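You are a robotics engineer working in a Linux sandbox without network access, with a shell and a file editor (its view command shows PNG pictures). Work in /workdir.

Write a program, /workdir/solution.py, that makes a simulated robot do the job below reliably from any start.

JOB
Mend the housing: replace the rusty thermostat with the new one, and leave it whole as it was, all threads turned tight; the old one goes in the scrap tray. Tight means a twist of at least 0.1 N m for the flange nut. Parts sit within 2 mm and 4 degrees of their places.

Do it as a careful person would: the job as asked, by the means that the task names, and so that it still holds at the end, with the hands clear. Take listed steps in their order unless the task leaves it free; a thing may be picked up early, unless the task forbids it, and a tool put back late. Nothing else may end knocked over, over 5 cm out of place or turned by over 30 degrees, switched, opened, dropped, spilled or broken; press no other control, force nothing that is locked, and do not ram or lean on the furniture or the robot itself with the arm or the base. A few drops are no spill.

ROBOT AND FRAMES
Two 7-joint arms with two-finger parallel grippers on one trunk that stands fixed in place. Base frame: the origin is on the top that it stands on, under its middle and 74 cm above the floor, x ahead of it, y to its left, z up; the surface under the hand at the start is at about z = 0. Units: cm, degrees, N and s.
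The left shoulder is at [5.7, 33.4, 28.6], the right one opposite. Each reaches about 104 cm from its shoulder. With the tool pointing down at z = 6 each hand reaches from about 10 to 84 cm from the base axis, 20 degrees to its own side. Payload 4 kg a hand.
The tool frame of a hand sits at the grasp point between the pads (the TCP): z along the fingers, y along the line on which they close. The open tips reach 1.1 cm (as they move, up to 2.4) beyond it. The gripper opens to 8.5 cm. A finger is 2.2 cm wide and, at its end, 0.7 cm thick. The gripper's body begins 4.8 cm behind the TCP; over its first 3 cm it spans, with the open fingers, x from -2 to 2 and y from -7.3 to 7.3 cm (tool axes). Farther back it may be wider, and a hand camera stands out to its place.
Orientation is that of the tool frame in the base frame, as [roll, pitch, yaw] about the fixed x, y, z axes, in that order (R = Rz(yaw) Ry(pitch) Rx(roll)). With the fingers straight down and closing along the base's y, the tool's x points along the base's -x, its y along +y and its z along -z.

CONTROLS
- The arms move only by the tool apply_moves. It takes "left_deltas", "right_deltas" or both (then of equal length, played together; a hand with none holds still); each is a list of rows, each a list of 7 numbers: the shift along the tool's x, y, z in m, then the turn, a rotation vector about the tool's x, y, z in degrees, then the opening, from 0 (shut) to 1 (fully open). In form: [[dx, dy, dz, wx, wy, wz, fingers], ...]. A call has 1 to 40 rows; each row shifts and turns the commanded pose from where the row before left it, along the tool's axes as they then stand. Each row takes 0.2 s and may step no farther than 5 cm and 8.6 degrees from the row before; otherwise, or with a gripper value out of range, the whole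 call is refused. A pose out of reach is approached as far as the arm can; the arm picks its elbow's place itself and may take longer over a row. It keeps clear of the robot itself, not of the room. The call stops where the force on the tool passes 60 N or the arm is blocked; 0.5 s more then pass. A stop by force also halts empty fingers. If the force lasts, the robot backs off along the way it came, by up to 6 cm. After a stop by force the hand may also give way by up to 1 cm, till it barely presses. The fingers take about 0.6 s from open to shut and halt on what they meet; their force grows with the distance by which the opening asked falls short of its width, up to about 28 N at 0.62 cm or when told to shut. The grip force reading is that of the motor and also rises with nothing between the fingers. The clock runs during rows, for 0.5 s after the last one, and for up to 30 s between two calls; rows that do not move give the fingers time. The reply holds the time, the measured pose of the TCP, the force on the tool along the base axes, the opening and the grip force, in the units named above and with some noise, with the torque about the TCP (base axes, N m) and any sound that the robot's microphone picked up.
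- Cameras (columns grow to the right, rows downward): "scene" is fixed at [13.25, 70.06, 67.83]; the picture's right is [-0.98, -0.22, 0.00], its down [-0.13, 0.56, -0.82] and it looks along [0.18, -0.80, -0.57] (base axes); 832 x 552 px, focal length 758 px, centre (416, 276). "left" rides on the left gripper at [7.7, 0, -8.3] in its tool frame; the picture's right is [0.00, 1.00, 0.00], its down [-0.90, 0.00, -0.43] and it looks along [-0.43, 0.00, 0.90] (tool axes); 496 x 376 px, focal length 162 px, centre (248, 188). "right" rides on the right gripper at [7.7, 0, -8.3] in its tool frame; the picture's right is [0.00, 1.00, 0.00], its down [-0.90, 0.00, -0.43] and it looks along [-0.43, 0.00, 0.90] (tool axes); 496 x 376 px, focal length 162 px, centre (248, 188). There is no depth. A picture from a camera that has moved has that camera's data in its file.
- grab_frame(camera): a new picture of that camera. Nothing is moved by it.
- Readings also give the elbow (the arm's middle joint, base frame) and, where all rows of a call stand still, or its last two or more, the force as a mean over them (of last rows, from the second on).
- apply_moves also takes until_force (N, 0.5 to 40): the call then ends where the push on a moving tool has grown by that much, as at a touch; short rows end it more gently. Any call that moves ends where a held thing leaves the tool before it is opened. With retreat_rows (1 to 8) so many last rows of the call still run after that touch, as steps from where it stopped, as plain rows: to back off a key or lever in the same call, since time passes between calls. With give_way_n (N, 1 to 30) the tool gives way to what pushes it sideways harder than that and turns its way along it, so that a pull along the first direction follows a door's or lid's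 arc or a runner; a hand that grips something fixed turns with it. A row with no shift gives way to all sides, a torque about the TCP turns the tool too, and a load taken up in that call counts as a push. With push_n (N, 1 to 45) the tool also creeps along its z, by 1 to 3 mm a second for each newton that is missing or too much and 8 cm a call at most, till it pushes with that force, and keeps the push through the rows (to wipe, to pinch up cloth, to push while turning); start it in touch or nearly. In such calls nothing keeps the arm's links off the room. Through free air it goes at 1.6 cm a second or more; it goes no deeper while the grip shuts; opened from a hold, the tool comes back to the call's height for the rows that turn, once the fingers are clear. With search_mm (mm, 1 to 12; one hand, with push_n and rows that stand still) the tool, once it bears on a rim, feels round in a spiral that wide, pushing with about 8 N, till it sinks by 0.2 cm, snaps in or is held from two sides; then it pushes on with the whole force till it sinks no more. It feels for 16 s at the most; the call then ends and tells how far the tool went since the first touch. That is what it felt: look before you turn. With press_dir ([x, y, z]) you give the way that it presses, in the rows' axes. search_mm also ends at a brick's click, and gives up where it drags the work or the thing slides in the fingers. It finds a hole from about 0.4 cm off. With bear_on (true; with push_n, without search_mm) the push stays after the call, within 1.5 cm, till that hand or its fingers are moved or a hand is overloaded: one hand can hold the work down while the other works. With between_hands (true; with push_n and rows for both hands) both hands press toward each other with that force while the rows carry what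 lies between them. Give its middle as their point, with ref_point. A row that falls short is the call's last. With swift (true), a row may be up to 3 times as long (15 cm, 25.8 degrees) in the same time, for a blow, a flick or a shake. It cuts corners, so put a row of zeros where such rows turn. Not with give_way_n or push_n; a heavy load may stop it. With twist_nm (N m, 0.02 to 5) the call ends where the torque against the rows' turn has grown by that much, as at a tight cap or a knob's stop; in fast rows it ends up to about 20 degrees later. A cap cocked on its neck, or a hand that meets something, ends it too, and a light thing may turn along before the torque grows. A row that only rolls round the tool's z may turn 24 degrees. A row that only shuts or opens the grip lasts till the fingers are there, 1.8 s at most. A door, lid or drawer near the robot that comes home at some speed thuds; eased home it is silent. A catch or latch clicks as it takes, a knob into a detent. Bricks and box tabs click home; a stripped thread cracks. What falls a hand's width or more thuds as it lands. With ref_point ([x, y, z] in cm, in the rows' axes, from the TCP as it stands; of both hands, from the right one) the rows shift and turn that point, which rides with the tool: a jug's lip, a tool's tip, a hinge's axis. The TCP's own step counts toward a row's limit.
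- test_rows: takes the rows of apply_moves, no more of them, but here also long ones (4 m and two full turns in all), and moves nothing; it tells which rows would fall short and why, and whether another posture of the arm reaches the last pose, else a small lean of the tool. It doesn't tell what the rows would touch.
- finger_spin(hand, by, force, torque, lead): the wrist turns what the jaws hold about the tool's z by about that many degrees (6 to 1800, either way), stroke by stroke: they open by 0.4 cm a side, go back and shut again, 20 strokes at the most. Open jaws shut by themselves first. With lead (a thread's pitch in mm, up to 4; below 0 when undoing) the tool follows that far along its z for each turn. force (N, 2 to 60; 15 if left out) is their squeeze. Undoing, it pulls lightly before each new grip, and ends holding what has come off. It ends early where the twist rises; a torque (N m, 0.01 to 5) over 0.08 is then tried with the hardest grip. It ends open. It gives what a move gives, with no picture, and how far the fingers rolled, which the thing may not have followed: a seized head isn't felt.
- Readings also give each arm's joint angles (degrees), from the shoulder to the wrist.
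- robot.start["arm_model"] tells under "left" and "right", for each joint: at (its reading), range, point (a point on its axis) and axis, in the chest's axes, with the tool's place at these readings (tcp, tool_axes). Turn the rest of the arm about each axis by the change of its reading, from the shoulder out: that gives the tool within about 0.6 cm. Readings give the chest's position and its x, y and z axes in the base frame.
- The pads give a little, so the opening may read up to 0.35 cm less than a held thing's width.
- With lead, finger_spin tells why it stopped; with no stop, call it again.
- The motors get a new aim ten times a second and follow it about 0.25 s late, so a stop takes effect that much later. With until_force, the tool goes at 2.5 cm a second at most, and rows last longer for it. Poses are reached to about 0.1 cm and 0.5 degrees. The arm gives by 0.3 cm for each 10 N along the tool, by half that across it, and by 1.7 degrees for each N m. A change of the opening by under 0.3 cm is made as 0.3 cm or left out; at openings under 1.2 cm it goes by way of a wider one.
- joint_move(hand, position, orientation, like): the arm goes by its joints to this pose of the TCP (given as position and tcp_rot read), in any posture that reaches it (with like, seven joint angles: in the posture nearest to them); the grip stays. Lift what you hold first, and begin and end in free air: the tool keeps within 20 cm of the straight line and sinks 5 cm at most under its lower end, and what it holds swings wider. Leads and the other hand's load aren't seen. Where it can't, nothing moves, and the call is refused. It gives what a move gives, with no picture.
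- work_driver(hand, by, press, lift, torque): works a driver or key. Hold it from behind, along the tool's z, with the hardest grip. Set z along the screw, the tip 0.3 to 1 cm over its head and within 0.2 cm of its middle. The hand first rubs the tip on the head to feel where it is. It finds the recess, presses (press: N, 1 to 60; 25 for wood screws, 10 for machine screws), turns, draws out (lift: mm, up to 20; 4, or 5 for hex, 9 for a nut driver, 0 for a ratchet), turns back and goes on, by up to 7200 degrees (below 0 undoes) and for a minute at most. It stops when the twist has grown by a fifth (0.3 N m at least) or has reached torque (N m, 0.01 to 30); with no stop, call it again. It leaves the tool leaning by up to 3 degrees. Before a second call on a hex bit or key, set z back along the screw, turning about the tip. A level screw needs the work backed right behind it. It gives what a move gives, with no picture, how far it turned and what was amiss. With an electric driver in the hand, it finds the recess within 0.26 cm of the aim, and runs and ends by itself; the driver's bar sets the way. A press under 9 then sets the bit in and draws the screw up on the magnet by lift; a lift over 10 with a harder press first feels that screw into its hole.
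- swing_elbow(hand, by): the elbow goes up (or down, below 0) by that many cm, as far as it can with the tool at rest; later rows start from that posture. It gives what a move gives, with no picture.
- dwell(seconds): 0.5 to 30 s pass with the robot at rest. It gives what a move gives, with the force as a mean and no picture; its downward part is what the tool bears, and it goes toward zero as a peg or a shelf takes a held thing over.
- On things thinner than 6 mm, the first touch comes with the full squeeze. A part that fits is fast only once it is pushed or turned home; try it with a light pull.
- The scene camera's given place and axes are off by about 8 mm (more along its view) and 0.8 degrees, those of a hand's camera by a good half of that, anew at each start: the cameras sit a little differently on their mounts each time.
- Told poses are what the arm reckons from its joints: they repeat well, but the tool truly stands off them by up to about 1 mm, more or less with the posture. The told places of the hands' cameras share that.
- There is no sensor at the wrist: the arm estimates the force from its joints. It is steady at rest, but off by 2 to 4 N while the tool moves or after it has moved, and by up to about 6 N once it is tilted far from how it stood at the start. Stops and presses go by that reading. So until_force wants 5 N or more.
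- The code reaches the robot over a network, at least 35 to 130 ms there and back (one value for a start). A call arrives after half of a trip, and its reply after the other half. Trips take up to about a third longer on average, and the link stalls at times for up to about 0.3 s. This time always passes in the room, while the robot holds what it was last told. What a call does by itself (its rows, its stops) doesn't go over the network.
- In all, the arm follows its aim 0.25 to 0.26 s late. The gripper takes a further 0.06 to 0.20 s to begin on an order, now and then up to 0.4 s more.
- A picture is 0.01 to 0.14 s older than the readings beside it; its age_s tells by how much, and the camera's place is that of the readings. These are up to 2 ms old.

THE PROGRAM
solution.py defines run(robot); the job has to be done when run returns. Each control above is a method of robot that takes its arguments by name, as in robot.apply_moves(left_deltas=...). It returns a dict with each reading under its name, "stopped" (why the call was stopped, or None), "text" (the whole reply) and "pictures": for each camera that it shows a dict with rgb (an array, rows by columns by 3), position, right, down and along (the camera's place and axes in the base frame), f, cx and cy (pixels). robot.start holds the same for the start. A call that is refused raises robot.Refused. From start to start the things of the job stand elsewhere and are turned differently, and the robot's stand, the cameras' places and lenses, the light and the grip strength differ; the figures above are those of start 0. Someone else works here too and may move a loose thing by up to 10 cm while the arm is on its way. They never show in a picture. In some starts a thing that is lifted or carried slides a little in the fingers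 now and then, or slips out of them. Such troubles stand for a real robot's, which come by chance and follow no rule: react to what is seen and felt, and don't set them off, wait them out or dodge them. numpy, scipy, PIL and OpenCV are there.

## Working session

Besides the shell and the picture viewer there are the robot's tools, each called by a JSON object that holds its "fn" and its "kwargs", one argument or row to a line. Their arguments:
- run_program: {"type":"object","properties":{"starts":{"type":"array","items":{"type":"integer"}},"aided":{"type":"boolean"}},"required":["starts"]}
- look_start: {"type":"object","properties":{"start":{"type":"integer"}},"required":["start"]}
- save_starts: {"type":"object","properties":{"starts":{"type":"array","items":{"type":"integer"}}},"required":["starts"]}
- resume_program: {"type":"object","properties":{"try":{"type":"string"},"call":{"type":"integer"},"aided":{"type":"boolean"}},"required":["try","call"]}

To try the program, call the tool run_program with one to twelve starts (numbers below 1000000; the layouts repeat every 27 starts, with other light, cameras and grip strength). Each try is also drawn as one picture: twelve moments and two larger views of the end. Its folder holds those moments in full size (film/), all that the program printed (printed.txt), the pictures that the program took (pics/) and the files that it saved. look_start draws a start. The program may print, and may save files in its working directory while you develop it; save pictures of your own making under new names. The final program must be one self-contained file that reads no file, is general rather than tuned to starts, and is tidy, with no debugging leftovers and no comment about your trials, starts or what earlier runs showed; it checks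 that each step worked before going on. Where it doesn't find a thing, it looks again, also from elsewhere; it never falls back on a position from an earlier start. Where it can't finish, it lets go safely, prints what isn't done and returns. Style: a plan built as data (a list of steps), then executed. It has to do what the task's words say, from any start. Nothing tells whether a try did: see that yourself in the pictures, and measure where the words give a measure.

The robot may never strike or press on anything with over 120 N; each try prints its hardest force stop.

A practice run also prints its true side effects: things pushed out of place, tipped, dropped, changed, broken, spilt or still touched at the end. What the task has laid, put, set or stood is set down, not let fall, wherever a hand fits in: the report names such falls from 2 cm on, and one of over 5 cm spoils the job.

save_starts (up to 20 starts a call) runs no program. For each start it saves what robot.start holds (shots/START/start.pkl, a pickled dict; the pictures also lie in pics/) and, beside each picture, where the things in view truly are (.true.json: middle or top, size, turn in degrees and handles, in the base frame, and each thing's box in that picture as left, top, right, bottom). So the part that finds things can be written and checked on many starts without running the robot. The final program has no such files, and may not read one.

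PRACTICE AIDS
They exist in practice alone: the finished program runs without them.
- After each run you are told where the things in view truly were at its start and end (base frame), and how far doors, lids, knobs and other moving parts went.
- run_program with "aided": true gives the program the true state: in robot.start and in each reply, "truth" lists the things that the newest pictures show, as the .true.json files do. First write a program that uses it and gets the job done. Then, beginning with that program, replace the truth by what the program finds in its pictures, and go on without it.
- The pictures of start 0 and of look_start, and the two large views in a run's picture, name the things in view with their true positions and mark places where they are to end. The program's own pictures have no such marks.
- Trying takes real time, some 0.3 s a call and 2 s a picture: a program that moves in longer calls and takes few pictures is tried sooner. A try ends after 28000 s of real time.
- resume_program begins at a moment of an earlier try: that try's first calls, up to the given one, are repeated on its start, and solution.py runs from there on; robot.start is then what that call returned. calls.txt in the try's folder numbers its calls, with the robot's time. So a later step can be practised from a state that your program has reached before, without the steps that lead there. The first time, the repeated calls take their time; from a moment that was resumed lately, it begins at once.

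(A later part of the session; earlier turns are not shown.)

```bash
cd /workdir && cat src/f_job.py
```

```text
# ---------------------------------------------------------------- taking and putting

HOVER, DRAG = 5.0, 2.0
LEANS = np.array([pose(turn=(x, y, 0)) for x in range(-30, 31, 15) for y in range(-65, 66, 5)])


@dataclass(eq=False)
class Grip:
    """The tool's pose in a part's frame, the width that the fingers close to there, and their opening before."""
    pose: np.ndarray
    width: float
    opening: float
    cost: float = 0.0

    @property
    def plain(self):
        """Whether this is the grip from above by which an upright part is fitted."""
        return self.cost == 0


def top_grips(kind):
    return [Grip(pointing_down((0, 0, kind.grip_height), yaw), kind.grip_width, kind.grip_width + kind.play)
            for yaw in np.arange(0, 360, min(kind.period, 180))]


def handle_grips(thing):
    """The grips across a part's handles that come from above and keep the fingers off the rest of it."""
    kind, found = thing.kind, []
    body, angles = cKDTree(kind.solid), range(0, 360, 15)
    turns = np.array([pose(turn=(0, 0, round_it)) @ pose(turn=(0, along_it, 0)) for round_it in angles for along_it in angles])
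    for (centre, axis, width), aside, depth in product(kind.handles, (-0.5, 0, 0.5), (0.4, 1.0)):
        grips = pose(centre, aligned(axis)) @ turns @ pose((aside, 0, depth - fingertip(width)))
        tools, fingers = thing.pose @ grips, gripper_solid(width + 0.7)
        fingers = fingers[fingers[:, 2] > -8]
        for grip, tool in zip(grips, tools):
            if (tool[2, 2] < -0.6 and abs(tool[2, 1]) < 0.55 and placed(tool, fingers)[:, 2].min() > 0.1
                    and np.isinf(body.query(placed(grip, fingers), distance_upper_bound=0.25)[0]).all()):
                cost = 1 + 2 * abs(aside) + (depth < 1) * width + 4 * (1 + tool[2, 2])
                found += [Grip(grip, width, width + kind.play, cost), Grip(grip, width, width + 0.7, cost + 4)]
    return found


@lru_cache
def hand_depths(width, play):
    """How far the hand reaches below its TCP at each lean, shut on this width or opened from it."""
    solid = np.r_[gripper_solid(width), gripper_solid(width + play)]
    return -placed(pointing_down((0, 0, 0)) @ LEANS, solid)[..., 2].min(axis=1)


def laying(kind, grip):
    """The most upright pose, over the origin, in which a grip can leave a part on the top, and its cost."""
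    frames = pointing_down((0, 0, 0)) @ LEANS @ np.linalg.inv(grip.pose)
    feet = placed(frames, kind.corners)[..., 2].min(axis=1)
    drops = np.maximum(feet + hand_depths(grip.width, kind.play) + 0.15, 0)
    costs = np.where(drops < 0.8, tilt_of(frames) / 3 + 12 * drops + tilt_of(LEANS) / 20, np.inf)
    at = costs.argmin()
    return shifted(frames[at], (*-placed(frames[at], kind.middle)[:2], drops[at] - feet[at])), costs[at]


class Hands(Bench):
    """Picks parts up and sets them down."""

    def best_goal(self, arm, grip, start, goals, relief=None):
        """The easiest goal for a part in this grip, and its cost; with a relief, the opening hand must clear it."""
        def cost(goal):
            end = goal @ grip.pose
            return arm.strain(end) + abs(arm.posture(end)[6] - roll) / 60 + apart(start, end)[0] / 4

        roll = arm.posture(start)[6]
        costs = [cost(goal) for goal in goals]
        for at in np.argsort(costs):
            if costs[at] < np.inf and (relief is None or self.is_clear(relief, goals[at] @ grip.pose, grip.width + 2)):
                return goals[at], costs[at]
        return None, np.inf

    @staticmethod
    def is_clear(relief, tool, opening):
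        return shortfall(relief, np.array([backed(tool, by) for by in (0, 2, HOVER)]), gripper_solid(opening)).max() <= 0

    def parking(self, kind, grip, places):
        frame, _ = laying(kind, grip)
        return [standing(place, yaw) @ frame for place in places for yaw in range(0, 360, 30)]

    def choose(self, thing, grips, goals=None):
        """The arm and the grip that take a part most easily to one of the goals, or else to a free place."""
        kind, relief, places = thing.kind, self.relief(0.2, thing), self.free_places(thing)
        starts = []
        for grip in grips:
            tool, cost = thing.pose @ grip.pose, grip.cost + (0 if goals else laying(kind, grip)[1])
            if thing.fitted or self.is_clear(relief, tool, grip.opening):
                starts += [(cost + arm.strain(tool) + self.switch_cost(arm), arm, grip) for arm in self.arms]
        best, least = None, np.inf
        for cost, arm, grip in sorted(starts, key=lambda start: start[0])[:40]:
            if cost < least:
                ends = (goals,) if goals else (self.parking(kind, grip, places), relief)
                cost += self.best_goal(arm, grip, thing.pose @ grip.pose, *ends)[1]
                if cost < least:
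                    best, least = (arm, grip), cost
        self.trace("chose", None, thing=thing, starts=len(starts), cost=least, grip=best and (best[1].width, tilt_of(thing.pose @ best[1].pose), laying(kind, best[1])[1]))
        return best

    def stands_free(self, thing):
        """Whether a part stands upright on the bare top."""
        under = self.relief(0.2, thing, heaps=False)[cells_of(placed(thing.pose, thing.kind.solid))]
        return not thing.fitted and tilt_of(thing.pose) < 1 and under.max() == 0

    def pick(self, thing, arm, grip):
        """Put the open fingers round a part, after a last look at it, and take hold of it."""
        kind, exact = thing.kind, self.stands_free(thing) and grip.plain
        arm.opening = grip.opening
        self.travel(arm, backed(thing.pose @ grip.pose, HOVER))
        view = self.look(arm)
        if exact and thing.known:
            frame, score = refit(kind, [view], thing.pose, 0.4)
            self.trace("hover", arm, thing=thing, frame=frame, score=score)
            thing.pose, thing.known = frame, score > kind.least
        for other in self.things.values():
            if not other.known and not other.fitted:
                raise Trouble(f"the {other.name} isn't where it was")
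        target = thing.pose @ grip.pose
        arm.go(at_height(target, arm.aim), stride=1.5)
        try:
            if arm.feel(target, 0.5) and arm.feel(target, 0.2):
                raise Trouble(f"the fingers met something at the {thing.name}")
            held = self.spin_off(arm, thing, grip) if thing.fitted and kind is NUT else self.close_on(arm, thing, grip)
        except Trouble:
            thing.known = thing.fitted
            arm.unreached.append(target)
            self.back_off(arm, grip.opening)
            raise
        arm.load, arm.grip, arm.opening, thing.fitted = thing, held, 0, False
        return arm

    def spin_off(self, arm, nut, grip):
        """Spin a nut off its stud; fingers that creep up faster than it rises are brought down again."""
        start = arm.aim
        for rise in (0.25, 0.5, 0.75, 0.75, 0.75, 0.75):
            arm.spin(-1800, force=25)
            self.trace("spun", arm, thing=nut)
            if "come off" in arm.stopped:
                return grip
            excess = arm.aim[2, 3] - start[2, 3] - rise
            if excess > 0.2:
                arm.open_to(2.2)
                arm.feel(raised(arm.aim, -excess), 0.2)
        raise Trouble(f"the {nut.name} doesn't come off")

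    def close_on(self, arm, thing, grip):
        """Shut the fingers; on a nut from above, their width tells its flats from its corners and its flange."""
        kind = thing.kind
        arm.open_to(0)
        if kind is NUT and grip.plain:
            for turn in (25, 20):
                if grip.width + 0.07 < arm.width < grip.width + 0.27:
                    arm.open_to(grip.opening)
                    arm.go(arm.aim @ pose(turn=(0, 0, -turn * arm.sign * np.sign(arm.joints[6]))))
                    arm.open_to(0)
            if abs(arm.width - NUT_FLANGE) < 0.13:
                grip = Grip(pose((0, 0, NUT_HEIGHT), (180, 0, 0)) @ grip.pose, NUT_FLANGE, grip.opening, cost=1)
        self.trace("closed", arm, thing=thing)
        if abs(arm.width - grip.width) > (0.3 if grip.plain else 0.55):
            raise Trouble(f"the fingers didn't close on the {thing.name}")
        return grip

    def back_off(self, arm, opening):
        arm.load = None
        arm.open_to(opening)
        arm.go(backed(arm.aim, HOVER), stride=2.0)

    def check_hold(self, arm):
        """Measure how an upright load sits between the fingers now; tells whether it shows clearly there."""
        thing, view = arm.load, self.look(arm)
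        if not arm.grip.plain:
            return False
        spread, least = ((0.1, 0.1, 0.4, 0, 0, 1), 0.8) if thing.kind is OUTLET else ((0, 0, 0.4, 0, 0, 0), 0.3)
        frame, score = fit(thing.kind.looks, [view], thing.pose, spread)
        self.trace("hold", arm, thing=thing, frame=frame, score=score)
        if score > least:
            arm.grip = replace(arm.grip, pose=np.linalg.inv(frame) @ arm.tool)
        return score > least

    def carry(self, arm, goals, relief=None):
        """Bring the load just above the easiest of the goals, and tell which that is."""
        goal, _ = self.best_goal(arm, arm.grip, arm.tool, goals, relief)
        if goal is None:
            raise Trouble(f"the {arm.side} hand can't bring the {arm.load.name} to a place")
        self.travel(arm, raised(goal @ arm.grip.pose, 1.0))
        self.check_hold(arm)
        return goal

    def lower(self, arm, goal, mouth=0.0):
        """Lower the load till it touches, slowly where it enters; tells how far above its goal it ended."""
        target = goal @ arm.grip.pose
        arm.go(raised(target, arm.aim[2, 3] - target[2, 3]), stride=1.5)
        for height, stride in ((mouth + 0.4, 0.4), (mouth - 0.4, 0.1), (0.4, 0.3), (-0.8, 0.1)):
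            if arm.aim[2, 3] > target[2, 3] + height + 0.05 and arm.feel(raised(target, height), stride):
                break
        self.trace("lowered", arm, thing=arm.load, frame=goal)
        return arm.tool[2, 3] - target[2, 3]

    def set_down(self, arm, goal):
        """Lower the load onto its goal, let go, and see whether it stands there."""
        thing = arm.load
        left = self.lower(arm, goal)
        thing.pose = raised(goal, left * (left > 0.8))
        self.back_off(arm, arm.width + thing.kind.play)
        frame, score = refit(thing.kind, [self.look(arm)], goal, 0.2)
        self.trace("let go", arm, thing=thing, frame=frame, score=score)
        thing.known = False
        if arm.grip.plain and score > thing.kind.least:
            self.note(thing, frame)

    def put_down(self, arm):
        thing = arm.load
        thing.pose = arm.tool @ arm.held
        goals = self.parking(thing.kind, arm.grip, self.free_places(thing))
        self.set_down(arm, self.carry(arm, goals, self.relief(0.2, thing)))

    def set_aside(self, name):
        """Move a part till it stands upright on the bare top, where a hand can take it from above."""
        thing = self.things[name]
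        for _ in range(6):
            self.find_missing()
            grips = top_grips(thing.kind) if tilt_of(thing.pose) < 1 else []
            if self.stands_free(thing) and self.choose(thing, grips):
                return
            choice = self.choose(thing, grips) or self.choose(thing, handle_grips(thing))
            if choice:
                self.put_down(self.pick(thing, *choice))
            else:
                self.drag_out(thing)
        raise Trouble(f"the {name} doesn't stay upright")

    def drag_out(self, thing):
        """Draw a part that no grip gets at toward the open, with the shut fingertips pressed on its top."""
        body, relief, options = placed(thing.pose, thing.kind.solid), self.relief(0.1, thing), []
        top = np.r_[placed(thing.pose, thing.kind.middle)[:2], body[:, 2].max()]
        room = depth_in(relief < body[:, 2].min() + 0.5)
        shift = max(ring(DRAG, 0), key=lambda by: room[cells_of(np.linspace(top, top + by, 5))].sum())
        for yaw, lean, lead in product(range(0, 360, 15), range(-30, 31, 15), (0, 0.25, 0.4)):
            tool = pointing_down((0, 0, 0), yaw) @ pose(turn=(0, lean, 0))
            hand = placed(tool, gripper_solid(0))
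            tool = shifted(tool, top + lead * shift - hand[hand[:, 2] < hand[:, 2].min() + 0.1].mean(axis=0))
            if self.is_clear(relief, tool, 0) and self.is_clear(relief, shifted(tool, shift), 0):
                options += [(arm.strain(tool) + abs(lean) * (0.1 + lead) + lead, arm, tool) for arm in self.arms]
        cost, arm, tool = min(options, key=lambda option: option[0], default=(np.inf, None, None))
        thing.known = thing.fitted
        self.trace("drag", arm, thing=thing, cost=cost, shift=shift, options=len(options))
        if cost == np.inf or thing.fitted:
            raise Trouble(f"neither hand gets at the {thing.name}")
        arm.opening = 0
        self.travel(arm, backed(tool, HOVER))
        arm.go(at_height(tool, arm.aim), stride=1.5)
        if arm.feel(backed(tool, -0.6), 0.3):
            arm.send([shifted(arm.aim, shift)], 0.2, push_n=TOUCH)
        self.back_off(arm, 0)

    def fetch(self, thing, goals):
        """Take a part from above, by a grip that suits its goals."""
        self.find_missing()
        if not thing.fitted:
            self.set_aside(thing.name)
        choice = self.choose(thing, top_grips(thing.kind), goals())
        if not choice:
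            raise Trouble(f"neither hand can carry the {thing.name}")
        arm = self.pick(thing, *choice)
        if not arm.grip.plain:
            raise Trouble(f"the {thing.name} is upside down")
        return arm


# ---------------------------------------------------------------- the job

SEATED_NM, SNUG_NM, LEAST_RUN, ATTEMPTS = 0.15, 0.25, 1400, 8


class Job(Hands):
    """The steps of the repair."""

    def scrap(self, name):
        thing, tray = self.things[name], self.things["tray"]

        def goals():
            return alike(thing.kind, raised(tray.pose, TRAY_FLOOR), 15)

        arm = self.fetch(thing, goals)
        goal = self.carry(arm, goals(), self.relief(0.2, thing))
        if not tray.known:
            self.find_tray(tray)
            goal = self.carry(arm, goals(), self.relief(0.2, thing))
        self.set_down(arm, goal)
        self.check_scrapped(name)

    def check_scrapped(self, name):
        self.find_missing()
        thing = self.things[name]
        if (abs(placed(np.linalg.inv(self.things["tray"].pose) @ thing.pose, thing.kind.middle)) > (5, 3.5, 4)).any():
            raise Trouble(f"the {name} isn't in the tray")

    def seat(self, name):
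        thing = self.things[name]
        goals = alike(thing.kind, self.home_of(thing))
        arm = self.fetch(thing, lambda: goals)
        goal = self.carry(arm, goals)
        mouth, slack = (STUD_TOP - NECK_TOP, 0.5) if thing.kind is OUTLET else (0.4, 0.3)
        for offset in [(0, 0, 0), *ring(0.12, 0, 4), *ring(0.24, 0, 8)]:
            if self.lower(arm, shifted(goal, offset), mouth) < slack:
                break
            arm.go(raised(arm.aim, 0.6), stride=0.3)
            if not self.check_hold(arm):
                raise Trouble(f"the {name} has slid in the fingers")
        else:
            raise Trouble(f"the {name} doesn't go in")
        thing.pose, thing.known = goal, False
        self.back_off(arm, arm.width + thing.kind.play)
        self.check_fitted(thing)

    def screw_on(self, name):
        nut = self.things[name]
        home = self.home_of(nut)
        mouth = raised(home, STUD_TOP - home[2, 3])
        goals = alike(NUT, mouth, 30)
        arm = self.fetch(nut, lambda: goals)
        self.start_thread(arm, self.carry(arm, goals))
        arm.load, nut.pose, nut.known = None, home, False
        arm.open_to(2.2)
        arm.go(pointing_down(mouth[:3, 3] + (0, 0, NUT.grip_height - 0.2), yaw_of(arm.aim)), stride=0.5)
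        try:
            self.tighten(arm, nut)
        finally:
            self.back_off(arm, 2.2)
        self.check_fitted(nut)

    def start_thread(self, arm, mouth):
        """Turn the nut onto the end of its stud, till a light pull no longer lifts it."""
        for offset in [(0, 0, 0), *ring(0.15, 0, 4)]:
            self.lower(arm, shifted(mouth, offset))
            arm.send([arm.aim @ pose(turn=(0, 0, 96))], 1.0, push_n=TOUCH)
            height = arm.tool[2, 3]
            arm.feel(raised(arm.aim, 0.9), 0.1)
            self.trace("pulled", arm, thing=arm.load, rise=arm.tool[2, 3] - height)
            if arm.tool[2, 3] < height + 0.4:
                return
            arm.go(raised(mouth @ arm.grip.pose, 1.0))
            self.check_hold(arm)
        raise Trouble(f"the {arm.load.name} doesn't catch its thread")

    def tighten(self, arm, nut):
        """Spin the nut down its whole thread, till it twice holds the torque without turning on; then snug it."""
        stops, total = 0, 0.0
        for _ in range(8):
            rolled = arm.spin(1800, force=20, torque=SEATED_NM)
            self.trace("spun", arm, thing=nut, rolled=rolled)
            if arm.width < NUT_FLANGE:
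                raise Trouble(f"the {nut.name} is no longer on its stud")
            total += rolled
            stops = "torque asked" in arm.stopped and (stops + 1 if rolled < 60 else 1)
            if stops == 2 and total < LEAST_RUN:
                raise Trouble(f"the {nut.name} jams before it is down")
            if stops == 2:
                arm.spin(40, force=20, torque=SNUG_NM)
                return
        raise Trouble(f"the {nut.name} doesn't get tight")

    def check_fitted(self, thing):
        if not self.sits_at_home(thing):
            raise Trouble(f"the {thing.name} doesn't show at its place")

    def attempt(self, words, action, *names):
        """Do a step, again from empty hands whenever it goes wrong; tells whether it worked."""
        for _ in range(ATTEMPTS):
            try:
                self.empty_hands()
                action(self, *names)
                return True
            except Trouble as trouble:
                print(f"To {words}: {trouble}.")
        return False

    def empty_hands(self):
        for arm in self.arms:
            if arm.load:
                self.put_down(arm)

    def leave(self):
        """Set down whatever is still held, at a free place or else straight below, and take the hands away."""
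        with suppress(Trouble):
            self.empty_hands()
        for arm in self.arms:
            with suppress(Trouble):
                if arm.load:
                    arm.feel(raised(arm.aim, -arm.aim[2, 3]), 0.5)
                    self.back_off(arm, arm.width + 1.5)
            with suppress(Trouble):
                self.park(arm)


PLAN = [
    ("find the housing", Job.find_housing),
    ("calibrate the right camera", Job.calibrate_hand, "right"),
    ("calibrate the left camera", Job.calibrate_hand, "left"),
    ("find the tray and the new thermostat", Job.find_missing),
    ("take the first nut off", Job.set_aside, "first nut"),
    ("take the second nut off", Job.set_aside, "second nut"),
    ("lift the outlet off", Job.set_aside, "outlet"),
    ("put the rusty thermostat in the tray", Job.scrap, "rusty thermostat"),
    ("seat the new thermostat", Job.seat, "new thermostat"),
    ("put the outlet back", Job.seat, "outlet"),
    ("screw the first nut on", Job.screw_on, "first nut"),
    ("screw the second nut on", Job.screw_on, "second nut"),
    ("see that the rusty thermostat is still in the tray", Job.check_scrapped, "rusty thermostat"),
]


def run(robot):
    job = Job(robot, [
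        Thing("trunk", TRUNK, fitted=True, pose=pose(), known=True),
        Thing("housing", HOUSING, fitted=True),
        Thing("leaflet", LEAFLET, fitted=True),
        Thing("tray", TRAY),
        Thing("outlet", OUTLET, standing((0, 0, NECK_TOP)), fitted=True),
        Thing("rusty thermostat", RUSTY, standing((0, 0, SEAT_Z), 90), fitted=True),
        Thing("new thermostat", THERMOSTAT, standing((0, 0, SEAT_Z), 90)),
        Thing("first nut", NUT, standing((0, STUD_Y, NECK_TOP + BOSS_HEIGHT)), fitted=True),
        Thing("second nut", NUT, standing((0, -STUD_Y, NECK_TOP + BOSS_HEIGHT)), fitted=True)])
    for number, step in enumerate(PLAN):
        if not job.attempt(*step):
            print("Not done:", "; ".join(words for words, *_ in PLAN[number:]))
            break
    job.leave()
```

```bash
cd /workdir && cat dev/harness.py dev/x4.py dev/x3.py; cat dev/sum.sh dev/lg.sh; ls runs | tail -30; ls runs/028_start43
```

```text
# ================================================================ practice harness (never in the final program)
import pickle as _pickle, time as _time, traceback as _tb
_LOG = open("log.txt", "w"); _SHOTS = []; _STATE = {"truth": {}, "clock": 0, "calls": 0, "fresh": []}
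_NAMES = {"first nut": "flange nut", "second nut": "flange nut", "outlet": "water outlet", "tray": "scrap tray"}
np.set_printoptions(precision=2, suppress=True, linewidth=250)


def _log(*a):
    print(f"{_STATE['clock']:7.1f} #{_STATE['calls']}", *a, file=_LOG, flush=True)


class _Spy:
    def __init__(self, robot):
        self._robot, self.start, self.Refused = robot, robot.start, robot.Refused

    def __getattr__(self, name):
        def call(**kw):
            reply = getattr(self._robot, name)(**kw)
            _STATE["calls"] += 1
            _STATE["clock"] = reply.get("clock", _STATE["clock"])
            _STATE["fresh"] = [t for t in reply.get("truth") or [] if "centre" in t]
            side = kw.get("hand") or kw.get("camera") or ("left" if "left_deltas" in kw else "right")
            if name != "grab_frame" and side + "_position" in reply:
                opts = {k: v for k, v in kw.items() if not k.endswith("deltas") and k not in ("hand", "like", "orientation")}
                sound = [l for l in reply["text"].split("\n") if "sound" in l or "heard" in l or "rolled" in l]
                _log("   .", name[:6], side[0], len(kw.get(side + "_deltas", ())), opts if name != "joint_move" else "",
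                     np.array(reply[side + "_position"]), np.round(reply[side + "_tcp_rot"]), "w", reply[side + "_gripper_width"],
                     "F", np.array(reply[side + "_force"]), "Tz", reply[side + "_wrist_torque"][2],
                     "j", np.round(reply[side + "_joint angles"]).astype(int)[[2, 6]], (reply["stopped"] or "")[:110], *sound)
            _watch()
            if name == "grab_frame":
                _STATE["picture"] = reply["pictures"][side]; _STATE["grabs"] = _STATE.get("grabs", 0) + 1
            return reply
        return call


_SEEN = {}


def _watch():
    job = _STATE.get("job")
    if not job or not hasattr(job, "things"):
        return
    loads = []
    for arm in job.arms:
        if arm.load is not None:
            loads.append(_NAMES.get(arm.load.name, arm.load.name))
            true = _true(arm.load, (arm.tool @ arm.held)[:3, 3])
            _SEEN["pending", arm.side] = (arm.load, true)
    for name in ("water outlet", "new thermostat", "rusty thermostat", "scrap tray", "flange nut"):
        now = [(*t["centre"], t["tilt"]) for t in _STATE["fresh"] if t["name"] == name]
        if len(now) == (2 if name == "flange nut" else 1):
            old = _SEEN.get(name)
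            if old and name not in loads and _SEEN.get(("free", name)):
                for n in now:
                    if min(np.linalg.norm(np.subtract(n, o)[:3]) + abs(n[3] - o[3]) / 10 for o in old) > 0.8:
                        _log("MOVED", name, old, "->", now)
            _SEEN[name] = now
            _SEEN["free", name] = name not in loads


_read = Arm.read


def _spied_read(arm, reply, aim=None):
    _read(arm, reply, aim)
    load, true = _SEEN.pop(("pending", arm.side), (None, None))
    if load is not None and load is arm.load:
        true = _true(load, (arm.tool @ arm.held)[:3, 3])
        if true:
            inhand = arm.tool[:3, :3].T @ (true[0] - arm.tool[:3, 3])
            old = _SEEN.get(("inhand", arm.side))
            if old and old[0] is load and old[3] == _STATE["calls"] - 1 - _STATE.get("grabs", 0) and (np.linalg.norm(inhand - old[1]) > 0.28 or abs(true[2] - old[2]) > 2):
                _log("SLIDE", load.name, old[1], old[2], "->", inhand, true[2], "at", true[0], "w", arm.width)
            _SEEN["inhand", arm.side] = (load, inhand, true[2], _STATE["calls"])
    _STATE["grabs"] = 0


Arm.read = _spied_read


def _true(thing, near):
    found = [t for t in _STATE["fresh"] if t["name"] == _NAMES.get(thing.name, thing.name)]
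    if not found:
        return None
    t = min(found, key=lambda t: np.linalg.norm(np.array(t["centre"]) - near))
    yaw = t["yaw"] + (90 if thing.kind in (OUTLET, NUT, LEAFLET) else 0)
    place = np.array([*t["centre"][:2], t["foot_top_z"][0] if t["tilt"] < 10 else t["centre"][2]])
    if thing.kind is OUTLET and t["tilt"] < 10:
        place += turned((0, 0, yaw)) @ (1.2, 0, 0)
    return place, yaw, t["tilt"]




def _trace(self, tag, arm, thing=None, frame=None, score=None, **more):
    text = ""
    if tag == "calibrated":
        nuts = [t["centre"] for t in _STATE["fresh"] if t["name"] == "flange nut"]
        text = f"mount {arm.mount} at {frame[:2, 3]} yaw {yaw_of(frame):.2f} " + (f"err {frame[:2, 3] - np.mean(nuts, 0)[:2]}" if len(nuts) == 2 else "")
    elif thing is not None:
        guess = None if frame is not None else arm.tool @ arm.held if arm is not None and arm.load is thing else thing.pose
        est = guess if frame is None else frame
        text = f"{thing.name} est {est[:3, 3]} {yaw_of(est):.0f} tilt {tilt_of(est):.0f}"
        true = _true(thing, est[:3, 3])
        if true:
            if true[2] >= 10: est = est @ pose((thing.kind.corners.min(0) + thing.kind.corners.max(0)) / 2)
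            text += f" ERR {est[:3, 3] - true[0]} {wrap(yaw_of(est) - true[1], thing.kind.period):.1f} true tilt {true[2]}"
            if arm is not None:
                text += f" inhand {arm.tool[:3, :3].T @ (true[0] - arm.tool[:3, 3])}"
        if arm is not None:
            text += f" w {arm.width}"
    _log(tag.upper(), arm.side[0] if arm else "", text, "" if score is None else f"score {score:.2f}", more or "")
    if _SHOTS:
        _SHOTS[-1].setdefault("tags", []).append((tag, thing and thing.name, frame, score, _STATE["calls"]))


Job.trace = _trace
_look = Arm.look


def _spied_look(arm):
    view = _look(arm)
    picture = dict(_STATE["picture"]); picture["position"] = picture["position"] + arm.trim
    picture["rgb"] = cv2.imencode(".png", np.asarray(picture["rgb"]))[1]
    _SHOTS.append(dict(pic=picture, tool=arm.tool.copy(), w=float(arm.width), side=arm.side, truth=_STATE["fresh"], call=_STATE["calls"],
                       load=arm.load and arm.load.name, grip=arm.grip and arm.held, mount=arm.mount.copy(), trim=arm.trim.copy(),
                       things={n: (t.pose, t.known, t.fitted) for n, t in _STATE["job"].things.items()}))
    _log("   pic", len(_SHOTS) - 1)
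    return view


Arm.look = _spied_look
_init = Bench.__init__


def _spied_init(self, *a, **k):
    _STATE["job"] = self
    _init(self, *a, **k)


Bench.__init__ = _spied_init
_trouble = Trouble.__init__


def _spied_trouble(self, text):
    _trouble(self, text)
    _log("TROUBLE", text, [(t["name"], t["centre"], t["tilt"]) for t in _STATE["fresh"] if t["name"] in ("flange nut", "water outlet") or "thermo" in t["name"]])


Trouble.__init__ = _spied_trouble
_run = run


def run(robot):
    started = _time.process_time()
    try:
        _run(_Spy(robot))
    except Exception:
        _log(_tb.format_exc()); print(_tb.format_exc()[-700:])
    finally:
        _pickle.dump(dict(shots=_SHOTS, mounts={a.side: a.mount for a in _STATE["job"].arms}, bare=_STATE["job"].bare), open("shots.pkl", "wb"))
        print("end", _STATE["clock"], "s,", _STATE["calls"], "calls,", len(_SHOTS), "pictures, cpu", round(_time.process_time() - started))

# practice: a series of falls and recoveries
_RNG = np.random.default_rng()
_go = Arm.go
def _dropping_go(arm, *poses, stride=4.8):
    if arm.load and len(poses) > 3 and _STATE.get("drop") and arm.grip.plain:
        _STATE["drop"] = False
        k = max(int(len(poses) * _RNG.uniform(0.1, 0.95)), 1)
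        steps = [arm.aim]
        for target in poses[:k + 2]:
            distance, angle = apart(steps[-1], target)
            steps += between(steps[-1], target, int(np.ceil(max(distance / stride, angle / ROW_TURN, 1))))
        steps = steps[:41]
        changes = np.linalg.inv(steps[:-1]) @ steps[1:]
        opening = [0.0] * max(len(changes) - 3, 0) + [(arm.width + 1.5) / 8.5] * min(3, len(changes))
        load, arm.load = arm.load, None
        arm.read(arm.robot.apply_moves(**{f"{arm.side}_deltas": np.c_[changes[:, :3, 3] / 100, turn_of(changes[:, :3, :3]), opening].tolist()}))
        arm.opening, arm.load = arm.width, load
        _log("DROPPED", load.name, (arm.tool @ arm.held)[:3, 3])
        arm.lose_load()
    _go(arm, *poses, stride=stride)
Arm.go = _dropping_go

def _series(job, name, count):
    thing = job.things[name]
    for _ in range(count):
        home = job.home_of(thing)
        goals = alike(thing.kind, raised(home, 0.8 if thing.kind is NUT else 0), 30 if thing.kind is NUT else None)
        try:
            arm = job.fetch(thing, lambda: goals)
            _STATE["drop"] = True
            job.carry(arm, goals)
        except Trouble:
            pass
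        _STATE["drop"] = False
        began = _STATE["clock"]
        ok = job.attempt("recover", Job.set_aside, name)
        _log("RESULT", name, ok, round(_STATE["clock"] - began))
        if not ok:
            thing.known, thing.fitted = True, True
            return
_STATE["attempts"] = ATTEMPTS = 4
PLAN[:] = PLAN[:5] + [("x", _series, "first nut", 4)] + PLAN[5:7] + [("x", _series, "outlet", 2), PLAN[7], ("x", _series, "new thermostat", 3)]

# practice: let parts fall somewhere on their way
_RNG = np.random.default_rng(); _DROPS = {}
_go = Arm.go
def _dropping_go(arm, *poses, stride=4.8):
    key = arm.load and (arm.load.name, _STATE["job"].things["new thermostat"].fitted)
    if arm.load and len(poses) > 3 and _DROPS.get(key, 0) < 1 and arm.grip.plain and _RNG.random() < 0.6:
        _DROPS[key] = _DROPS.get(key, 0) + 1
        k = max(int(len(poses) * _RNG.uniform(0.1, 0.9)), 1)
        steps = [arm.aim]
        for target in poses[:k + 2]:
            distance, angle = apart(steps[-1], target)
            steps += between(steps[-1], target, int(np.ceil(max(distance / stride, angle / ROW_TURN, 1))))
        steps = steps[:41]
        changes = np.linalg.inv(steps[:-1]) @ steps[1:]
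        opening = [0.0] * max(len(changes) - 3, 0) + [(arm.width + 1.5) / 8.5] * min(3, len(changes))
        load, arm.load = arm.load, None
        arm.read(arm.robot.apply_moves(**{f"{arm.side}_deltas": np.c_[changes[:, :3, 3] / 100, turn_of(changes[:, :3, :3]), opening].tolist()}))
        arm.opening, arm.load = arm.width, load
        _log("DROPPED", load.name, (arm.tool @ arm.held)[:3, 3])
        arm.lose_load()
    _go(arm, *poses, stride=stride)
Arm.go = _dropping_go
#!/bin/bash
# sum.sh pattern runs...
p=$1; shift
for r in "$@"; do echo "== $r"; grep -E "$p" /workdir/runs/$r/log.txt | sed 's/np.float64//g; s/np\.//g; s/true tilt/tt/; s/\[(.*//; s/  */ /g' | cut -c1-${W:-170}; done
#!/bin/bash
# lg.sh run from to
awk -v a=$2 -v b=$3 '{n=substr($2,2)+0; if(n>=a && n<=b) print}' /workdir/runs/$1/log.txt | grep -v '   pic' | sed "s/{'until_force': /{U/; s/ the force on the tool changed.*/ F/; s/stopped in row/STOP/; s/    \. apply_/ /; s/\[(.*//; s/  */ /g" | cut -c1-${4:-190}
026_start63
026_start64
026_start65
026_start66
026_start67
026_start68
026_start69
026_start70
026_start71
026_start72
027_start111
027_start118
027_start64
027_start65
027_start72
027_start73
027_start74
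027_start75
027_start76
027_start77
027_start84
027_start91
028_start36
028_start37
028_start38
028_start39
028_start42
028_start43
028_start44
028_start45
calls.txt
film
film.png
log.txt
pics
printed.txt
shots.pkl
solution.py
```

```bash
cd /workdir && for s in 43 44 45 42; do W=200 dev/sum.sh 'RESULT|TROUBLE|DROPPED' 028_start$s | cut -c1-130 | head -30; done; dev/lg.sh 028_start43 200 222 160; sed -n 205,210p runs/028_start43/calls.txt | cut -c1-150; grep -n '   pic' runs/028_start43/log.txt | sed -n 66,72p
```

```text
== 028_start43
 336.5 #92 DROPPED first nut [37.47 24.73 11.71]
 336.5 #92 TROUBLE the first nut slipped out 
 370.2 #112 RESULT first nut True 34
 381.6 #119 DROPPED first nut [31.19 25.92 6.8 ]
 381.6 #119 TROUBLE the first nut slipped out 
 403.5 #135 RESULT first nut True 22
 414.8 #143 DROPPED first nut [35.27 21.65 12.29]
 414.8 #143 TROUBLE the first nut slipped out 
 444.8 #163 TROUBLE neither hand gets at the first nut 
 468.9 #178 TROUBLE neither hand gets at the first nut 
 492.0 #193 TROUBLE neither hand gets at the first nut 
 516.3 #208 TROUBLE neither hand gets at the first nut 
 516.3 #208 RESULT first nut False 101
 762.8 #248 DROPPED outlet [27.49 19.05 6.21]
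 762.8 #248 TROUBLE the outlet slipped out 
 777.9 #260 TROUBLE the right hand didn't arrive: out of reach 
 785.5 #265 RESULT outlet True 23
 802.5 #273 DROPPED outlet [30.82 18.29 10.68]
 802.5 #273 TROUBLE the outlet slipped out 
 819.8 #287 RESULT outlet True 17
 878.0 #326 DROPPED new thermostat [40.23 24.46 5.74]
 878.0 #326 TROUBLE the new thermostat slipped out 
 915.6 #355 RESULT new thermostat True 38
 925.1 #362 DROPPED new thermostat [38.49 20.08 12.14]
 925.1 #362 TROUBLE the new thermostat slipped out 
 966.5 #385 TROUBLE the fingers didn't close on the new thermostat 
 1042.9 #433 RESULT new thermostat True 118
 1056.1 #441 DROPPED new thermostat [41.66 27.76 3.26]
 1056.1 #441 TROUBLE the new thermostat slipped out 
== 028_start44
 351.2 #91 DROPPED first nut [36.68 12.12 12.24]
 351.2 #91 TROUBLE the first nut slipped out 
 424.6 #137 TROUBLE neither hand gets at the first nut 
 448.0 #152 TROUBLE neither hand gets at the first nut 
 471.8 #167 TROUBLE neither hand gets at the first nut 
 497.4 #182 TROUBLE neither hand gets at the first nut 
 497.4 #182 RESULT first nut False 146
 756.5 #227 DROPPED outlet [35.38 7.37 11.99]
 756.5 #227 TROUBLE the outlet slipped out 
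 774.0 #241 TROUBLE the right hand has no free way 
 784.8 #247 RESULT outlet True 28
 802.2 #255 DROPPED outlet [33.4 18.9 8.66]
 802.2 #255 TROUBLE the outlet slipped out 
 855.2 #287 RESULT outlet True 53
 889.1 #311 DROPPED new thermostat [31.33 4.18 8.85]
 889.1 #311 TROUBLE the new thermostat slipped out 
 933.0 #344 RESULT new thermostat True 44
 942.5 #351 DROPPED new thermostat [31. 5.51 8.76]
 942.5 #351 TROUBLE the new thermostat slipped out 
 1012.3 #396 RESULT new thermostat True 70
 1027.9 #405 DROPPED new thermostat [31.13 5.19 8.81]
 1027.9 #405 TROUBLE the new thermostat slipped out 
 1066.8 #434 RESULT new thermostat True 39
== 028_start45
 339.3 #91 DROPPED first nut [32.95 22.53 12. ]
 339.3 #91 TROUBLE the first nut slipped out 
 510.9 #208 RESULT first nut True 172
 520.2 #213 TROUBLE the fingers didn't close on the first nut 
 548.3 #233 RESULT first nut True 25
 562.2 #240 DROPPED first nut [33.43 26.58 7.55]
 562.2 #240 TROUBLE the first nut slipped out 
 588.2 #258 RESULT first nut True 26
 611.8 #269 DROPPED first nut [31.58 22.79 11.96]
 611.8 #269 TROUBLE the first nut slipped out 
 653.3 #294 TROUBLE the fingers met something at the first nut 
 708.7 #325 TROUBLE the fingers met something at the first nut 
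 764.5 #355 TROUBLE the fingers met something at the first nut 
 817.8 #385 TROUBLE the fingers met something at the first nut 
 820.1 #387 RESULT first nut False 208
 1082.0 #427 DROPPED outlet [30.01 3.87 11.99]
 1082.0 #427 TROUBLE the outlet slipped out 
 1139.5 #461 TROUBLE the left hand has no free way 
 1152.5 #470 RESULT outlet True 70
 1169.7 #478 DROPPED outlet [26.5 6.2 5.72]
 1169.7 #478 TROUBLE the outlet slipped out 
 1194.9 #492 TROUBLE the right hand has no free way 
 1250.7 #521 TROUBLE the left hand has no free way 
 1263.1 #530 RESULT outlet True 93
 1375.5 #591 DROPPED new thermostat [35.6 29.87 1.36]
 1375.5 #591 TROUBLE the new thermostat slipped out 
 1395.1 #605 RESULT new thermostat True 20
 1408.3 #611 TROUBLE the fingers didn't close on the new thermostat 
 1432.6 #628 RESULT new thermostat True 20
== 028_start42
 338.6 #94 DROPPED first nut [36.01 20.74 12.35]
 338.6 #94 TROUBLE the first nut slipped out 
 417.9 #148 RESULT first nut True 79
 432.7 #157 DROPPED first nut [36. 20.8 12.22]
 432.7 #157 TROUBLE the first nut slipped out 
 506.2 #208 RESULT first nut True 74
 519.9 #217 DROPPED first nut [39.84 20.55 10.87]
 519.9 #217 TROUBLE the first nut slipped out 
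 587.3 #265 RESULT first nut True 67
 601.1 #274 DROPPED first nut [41.17 20.51 6.83]
 601.1 #274 TROUBLE the first nut slipped out 
 673.6 #324 RESULT first nut True 72
 927.4 #365 DROPPED outlet [27.77 6.51 5.69]
 927.4 #365 TROUBLE the outlet slipped out 
 947.2 #379 RESULT outlet True 20
 964.4 #387 DROPPED outlet [36.1 15.96 11.98]
 964.4 #387 TROUBLE the outlet slipped out 
 993.6 #405 TROUBLE the right hand has no free way 
 1020.6 #418 TROUBLE the right hand didn't arrive: out of reach 
 1022.4 #420 TROUBLE the right hand didn't arrive: out of reach 
 1024.1 #422 TROUBLE the right hand didn't arrive: out of reach 
 1026.0 #424 TROUBLE the right hand didn't arrive: out of reach 
 1026.0 #424 RESULT outlet False 62
 1027.9 #426 TROUBLE the right hand didn't arrive: out of reach 
 1029.6 #428 TROUBLE the right hand didn't arrive: out of reach 
 1031.3 #430 TROUBLE the right hand didn't arrive: out of reach 
 1033.5 #432 TROUBLE the right hand didn't arrive: out of reach 
 1035.2 #434 TROUBLE the right hand didn't arrive: out of reach 
 1045.7 #440 TROUBLE the right hand didn't arrive: out of reach 
 507.7 #201 r 6 {} [27.4 28.38 15.09] [180. 0. 18.] w 8.51 F [ 1.3 -0.2 1.1] Tz 0.06 j [ 2 -52] 
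 508.6 #202 r 2 {U12.0} [27.43 28.34 14.34] [-180. 0. 18.] w 8.51 F [ 0.5 -0.3 1.7] Tz 0.2 j [ 2 -52] 
 511.7 #204 r 12 {} [25.11 14.53 17.97] [180. -0. 108.] w 8.51 F [ 0.1 -1. -0.1] Tz -0.05 j [-19 30] 
 514.1 #206 r 5 {} [43.12 20.41 17.91] [180. 0. 108.] w 8.51 F [-0.4 -2. -1.7] Tz 0.04 j [-17 46] 
 516.3 #207 r 8 {U12.0} [43.07 20.45 14.31] [180. 0. 108.] w 8.51 F [ 0.3 -0.3 2.2] Tz 0.12 j [-17 46] 
 516.3 #208 EXAMINED first nut est [32.75 20.06 5.15] 6 tilt 98 ERR [ 0.07 0.14 -0.13] 1.2 true tilt 97 score 0.46 {'views': 4}
 516.3 #208 CHOSE first nut est [32.75 20.06 5.15] 6 tilt 98 ERR [ 0.07 0.14 -0.13] 1.2 true tilt 97 {'starts': 0, 'cost': inf, 'grip': None}
 516.3 #208 CHOSE first nut est [32.75 20.06 5.15] 6 tilt 98 ERR [ 0.07 0.14 -0.13] 1.2 true tilt 97 {'starts': 0, 'cost': inf, 'grip': None}
 516.3 #208 CHOSE first nut est [32.75 20.06 5.15] 6 tilt 98 ERR [ 0.07 0.14 -0.13] 1.2 true tilt 97 {'starts': 0, 'cost': inf, 'grip': None}
 516.3 #208 TROUBLE neither hand gets at the first nut 
 516.3 #208 RESULT first nut False 101
 516.3 #208 CHOSE second nut est [36.02 11.22 9.9 ] 0 tilt 0 ERR [0.02 0.02 0. ] 0.0 true tilt 0 {'starts': 12, 'cost': np.float64(4.442447289793018), 'grip': (
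 520.3 #209 r 2 {} [43.14 20.38 17.02] [180. -0. 108.] w 2.65 F [ 0.8 -0.2 -0.9] Tz 0.14 j [-17 46] 
 522.2 #210 r 7 {} [36.09 11.25 18.81] [180. 0. 60.] w 2.65 F [0.3 0.5 0.8] Tz 0.04 j [-8 0] 
 523.4 #211 r 3 {U12.0} [36.05 11.24 17.59] [180. 0. 60.] w 2.65 F [ 0.6 -1.3 1.6] Tz 0.05 j [-8 0] 
 524.3 #213 r 1 {} [36.06 11.25 17.6 ] [180. 0. 60.] w 2.65 F [ 0.6 -1.3 1.6] Tz 0.05 j [-8 0] 
 526.9 #214 r 10 {U6.0} [36.09 11.2 12.61] [180. 0. 60.] w 2.65 F [ 1.7 -1.6 0.2] Tz 0.21 j [-8 0] 
 602.0 #215 . finger r 0 {'by': -1800, 'lead': np.float64(-1.25), 'force': 25} [35.97 11.18 12.94] [-180. -0. -110.] w 2.12 F [ 0.6 -2.4 -0.6] Tz 0.08 j [-56 16
 602.0 #215 SPUN r second nut est [36.02 11.22 9.9 ] 0 tilt 0 ERR [ 0.02 0.02 -0.3 ] -10.0 true tilt 0 inhand [-0.04 -0. 2.74] w 2.12 
 669.9 #216 . finger r 0 {'by': -1800, 'lead': np.float64(-1.25), 'force': 25} [36. 11.22 13.15] [-180. 0. -110.] w 2.12 F [ 1.3 -0.8 -0.1] Tz 0.22 j [-57 161] 
 669.9 #216 SPUN r second nut est [36.02 11.22 9.9 ] 0 tilt 0 ERR [ 0.02 0.02 -0.6 ] -10.0 true tilt 0 inhand [ 0.03 -0. 2.65] w 2.12 
 720.4 #217 . finger r 0 {'by': -1800, 'lead': np.float64(-1.25), 'force': 25} [36.01 11.18 13.94] [ 180. 0. -110.] w 1.29 F [ 0.5 -0.4 -1.2] Tz -0.12 j [-57 16
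 720.4 #217 SPUN r second nut est [36.02 11.22 9.9 ] 0 tilt 0 ERR [ 0.02 0.02 -1.3 ] -10.0 true tilt 0 inhand [-0.01 0.01 2.74] w 1.29 
 721.5 #218 r 2 {} [36.07 11.22 15.06] [ 180. 0. -110.] w 1.29 F [-0.9 -1.4 -1.9] Tz 0.01 j [-58 162] 
 729.2 #219 r 36 {} [22.99 10.94 4.05] [-180. 0. -30.] w 1.29 F [-0.2 -0.1 -0.8] Tz 0.11 j [ 14 -86] 
 729.2 #220 HOLD r second nut est [22.99 10.95 1.56] -90 tilt 0 ERR [-0.01 0.05 0.26] 0.3 true tilt 0 inhand [0.03 0.04 2.75] w 1.29 score 0.46 
 730.1 #221 r 1 {} [23.02 10.96 4.09] [-180. 0. -30.] w 1.29 F [-0.3 -0.1 -1. ] Tz 0.1 j [ 13 -85] 
 731.3 #222 r 3 {U6.0} [23.05 10.98 2.85] [-180. 0. -30.] w 1.29 F [-0.8 -0.4 1.5] Tz 0.04 j [ 13 -86] 
205 511.8 s grab_frame
206 514.1 s apply_moves
207 516.3 s apply_moves
208 516.3 s grab_frame
209 520.3 s apply_moves
210 522.2 s apply_moves
258:  502.4 #198    pic 65
261:  505.8 #200    pic 66
264:  508.6 #203    pic 67
266:  511.7 #205    pic 68
269:  516.3 #208    pic 69
280:  523.4 #212    pic 70
291:  729.2 #220    pic 71
```

```bash
cd /workdir && dev/lg.sh 028_start42 400 446 170; grep -n '   pic' runs/028_start42/log.txt | awk '{n=substr($3,2)+0; if (n>385 && n<445) print}'
```

```text
 986.1 #400 . joint_ l 0 [37.93 66. 33.95] [180. 0. 46.] w 8.52 F [ 0.9 -0.1 0.1] Tz -0.16 j [1 0] 
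 989.2 #401 r 9 {} [18.51 -8.76 17.95] [180. 0. 32.] w 8.52 F [-0.9 1.1 -1.2] Tz -0.1 j [-13 -33] 
 991.5 #402 r 5 {U12.0} [18.42 -8.83 15.94] [180. 0. 32.] w 8.52 F [0.1 1.3 0.6] Tz -0.1 j [-13 -34] 
 993.6 #404 r 7 {} [ 5.17 12.41 15.81] [180. 0. 32.] w 8.52 F [-0.9 0.8 -0.8] Tz -0.01 j [-13 -66] 
 993.6 #405 TROUBLE the right hand has no free way 
 996.8 #406 r 12 {} [26.62 7.44 15.93] [180. -0. 122.] w 8.52 F [-1.5 2.2 -0.4] Tz -0.08 j [-36 39] 
 998.8 #408 r 6 {} [13.69 0.43 15.9 ] [-180. -0. 77.] w 8.52 F [-0.6 2.6 0.2] Tz -0.09 j [-28 -13] 
 998.8 #409 EXAMINED outlet est [13.23 1.85 3.18] 30 tilt 111 ERR [-0.02 -0.01 -0.25] 0.3 true tilt 112 score 0.71 {'views': 4}
 998.8 #409 CHOSE outlet est [13.23 1.85 3.18] 30 tilt 111 ERR [-0.02 -0.01 -0.25] 0.3 true tilt 112 {'starts': 0, 'cost': inf, 'grip': None}
 998.8 #409 CHOSE outlet est [13.23 1.85 3.18] 30 tilt 111 ERR [-0.02 -0.01 -0.25] 0.3 true tilt 112 {'starts': 1800, 'cost': np.float64(14.37161661168264), 'grip': (3.1,
 1008.4 #410 r 7 {} [23.13 7.97 12. ] [-146. 35. 83.] w 5.24 F [-1.4 0.1 -0.8] Tz -0.03 j [-26 6] 
 1010.7 #411 r 9 {U12.0} [23.15 7.89 7.86] [-146. 35. 83.] w 5.24 F [-1.6 -0.1 -0.5] Tz 0.11 j [-26 7] 
 1011.6 #413 r 1 {} [23.65 8.31 7.82] [-146. 35. 83.] w 5.24 F [-2.4 0.3 -0.4] Tz 0.17 j [-25 7] 
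 1014.6 #414 r 12 {U6.0} [20.02 5.99 3.9 ] [-146. 35. 83.] w 5.24 F [-0.3 0.2 -1.2] Tz 0.0 j [-26 7] 
 1016.0 #415 r 2 {} [19.97 6.02 3.95] [-146. 35. 83.] w 3.0 F [-1.3 1.3 0.4] Tz -0.02 j [-26 7] 
 1016.0 #415 CLOSED r outlet est [13.23 1.85 3.18] 30 tilt 111 ERR [-0.22 0.09 -0.25] 3.3 true tilt 113 inhand [-1.41 -1.01 3.29] w 3.0 
 1017.1 #416 r 2 {} [19.97 5.93 5.36] [-146. 35. 83.] w 3.0 F [ 0.4 0.4 -5.1] Tz -0.2 j [-26 6] 
 1019.7 #417 r 17 {} [27.25 12.61 12.11] [-146. 35. 83.] w 3.0 F [-1.9 0.4 -3. ] Tz -0.1 j [-25 6] 
 1020.6 #418 r 3 {} [27.53 12.57 13.14] [-146. 34. 82.] w 3.0 F [-1.7 1.3 -4.2] Tz 0.03 j [-20 8] 
 1020.6 #418 TROUBLE the right hand didn't arrive: out of reach 
 1021.6 #419 r 9 {} [27.8 12.8 13.21] [-146. 33. 82.] w 3.0 F [-0.7 0.4 -3.5] Tz -0.02 j [-20 8] 
 1022.4 #420 r 3 {} [28.06 12.7 14.29] [-147. 33. 81.] w 3.0 F [-1.2 0.2 -2.7] Tz -0.05 j [-20 8] 
 1022.4 #420 TROUBLE the right hand didn't arrive: out of reach 
 1023.3 #421 r 9 {} [28.27 12.89 14.3 ] [-147. 33. 81.] w 3.0 F [-1.8 0.6 -2.9] Tz -0.02 j [-20 7] 
 1024.1 #422 r 3 {} [28.38 12.78 15.07] [-147. 32. 81.] w 3.0 F [-1.4 1.1 -4. ] Tz 0.0 j [-22 7] 
 1024.1 #422 TROUBLE the right hand didn't arrive: out of reach 
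 1025.0 #423 r 7 {} [28.45 12.91 15.09] [-147. 32. 80.] w 3.0 F [-1.4 0. -3.6] Tz -0.09 j [-26 5] 
 1026.0 #424 r 2 {} [28.53 12.86 15.78] [-147. 32. 80.] w 3.0 F [-1.6 -0.3 -3.8] Tz -0.15 j [-31 3] 
 1026.0 #424 TROUBLE the right hand didn't arrive: out of reach 
 1026.0 #424 RESULT outlet False 62
 1027.0 #425 r 7 {} [28.64 12.88 15.82] [-147. 31. 80.] w 3.0 F [-2. 0. -2.9] Tz -0.06 j [-27 5] 
 1027.9 #426 r 2 {} [28.66 12.81 16.42] [-147. 31. 80.] w 3.0 F [-1.2 0. -3.9] Tz -0.03 j [-31 3] 
 1027.9 #426 TROUBLE the right hand didn't arrive: out of reach 
 1028.8 #427 r 6 {} [28.76 12.95 16.44] [-147. 31. 80.] w 3.0 F [-1. 0.4 -3.2] Tz 0.03 j [-31 3] 
 1029.6 #428 r 2 {} [28.87 12.86 17.05] [-148. 31. 79.] w 3.0 F [-1. 0.4 -3.3] Tz -0.12 j [-31 3] 
 1029.6 #428 TROUBLE the right hand didn't arrive: out of reach 
 1030.5 #429 r 6 {} [28.94 12.94 16.99] [-148. 31. 79.] w 3.0 F [-0.3 -0.2 -2. ] Tz -0.16 j [-30 3] 
 1031.3 #430 r 2 {} [29.02 12.86 17.64] [-148. 30. 79.] w 3.0 F [-1.8 0.8 -2.7] Tz -0.1 j [-31 3] 
 1031.3 #430 TROUBLE the right hand didn't arrive: out of reach 
 1032.5 #431 r 6 {} [29.54 13.4 17.68] [-148. 29. 78.] w 3.0 F [-1.9 -0.2 -3.2] Tz -0.08 j [-39 0] 
 1033.5 #432 r 2 {} [29.57 13.3 18.35] [-148. 29. 78.] w 3.0 F [-1.3 0.1 -3.3] Tz -0.07 j [-31 3] 
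 1033.5 #432 TROUBLE the right hand didn't arrive: out of reach 
 1034.4 #433 r 5 {} [29.67 13.4 18.27] [-148. 29. 78.] w 3.0 F [-1.1 0.4 -4.1] Tz -0.05 j [-31 3] 
 1035.2 #434 r 2 {} [29.75 13.34 18.87] [-148. 28. 78.] w 3.0 F [-0.8 0.8 -3.6] Tz -0.16 j [-31 3] 
 1035.2 #434 TROUBLE the right hand didn't arrive: out of reach 
 1040.0 #435 r 38 {U6.0} [29.63 13.43 9.75] [-149. 28. 78.] w 3.0 F [-2.4 1.4 -2.1] Tz 0.04 j [-30 6] STOP 21 (right hand): F
 1041.3 #436 r 2 {} [29.16 13.59 9.92] [-148. 28. 78.] w 4.37 F [-9.8 4.2 0.3] Tz 0.0 j [-30 6] 
 1043.3 #437 r 3 {} [32.58 14.59 13.58] [-149. 27. 77.] w 4.51 F [-0.8 -0.1 -3.8] Tz -0.08 j [-32 6] 
 1044.1 #438 r 1 {} [32.61 14.59 13.67] [-150. 26. 77.] w 4.51 F [-0.6 0.6 -1.5] Tz -0.1 j [-32 6] 
 1044.9 #439 r 4 {} [32.44 14.41 15.48] [-150. 26. 77.] w 4.51 F [-1.5 0.9 -2.3] Tz -0.12 j [-28 7] 
 1045.7 #440 r 3 {} [32.16 14.05 17.05] [-149. 26. 77.] w 4.51 F [-2. 0.9 -1.4] Tz -0.03 j [-29 6] 
 1045.7 #440 TROUBLE the right hand didn't arrive: out of reach 
506:  967.0 #389    pic 113
508:  970.1 #391    pic 114
512:  974.5 #394    pic 115
514:  977.8 #396    pic 116
522:  991.5 #403    pic 117
524:  993.6 #405    pic 118
527:  996.8 #407    pic 119
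529:  998.8 #409    pic 120
535: 1010.7 #412    pic 121
```

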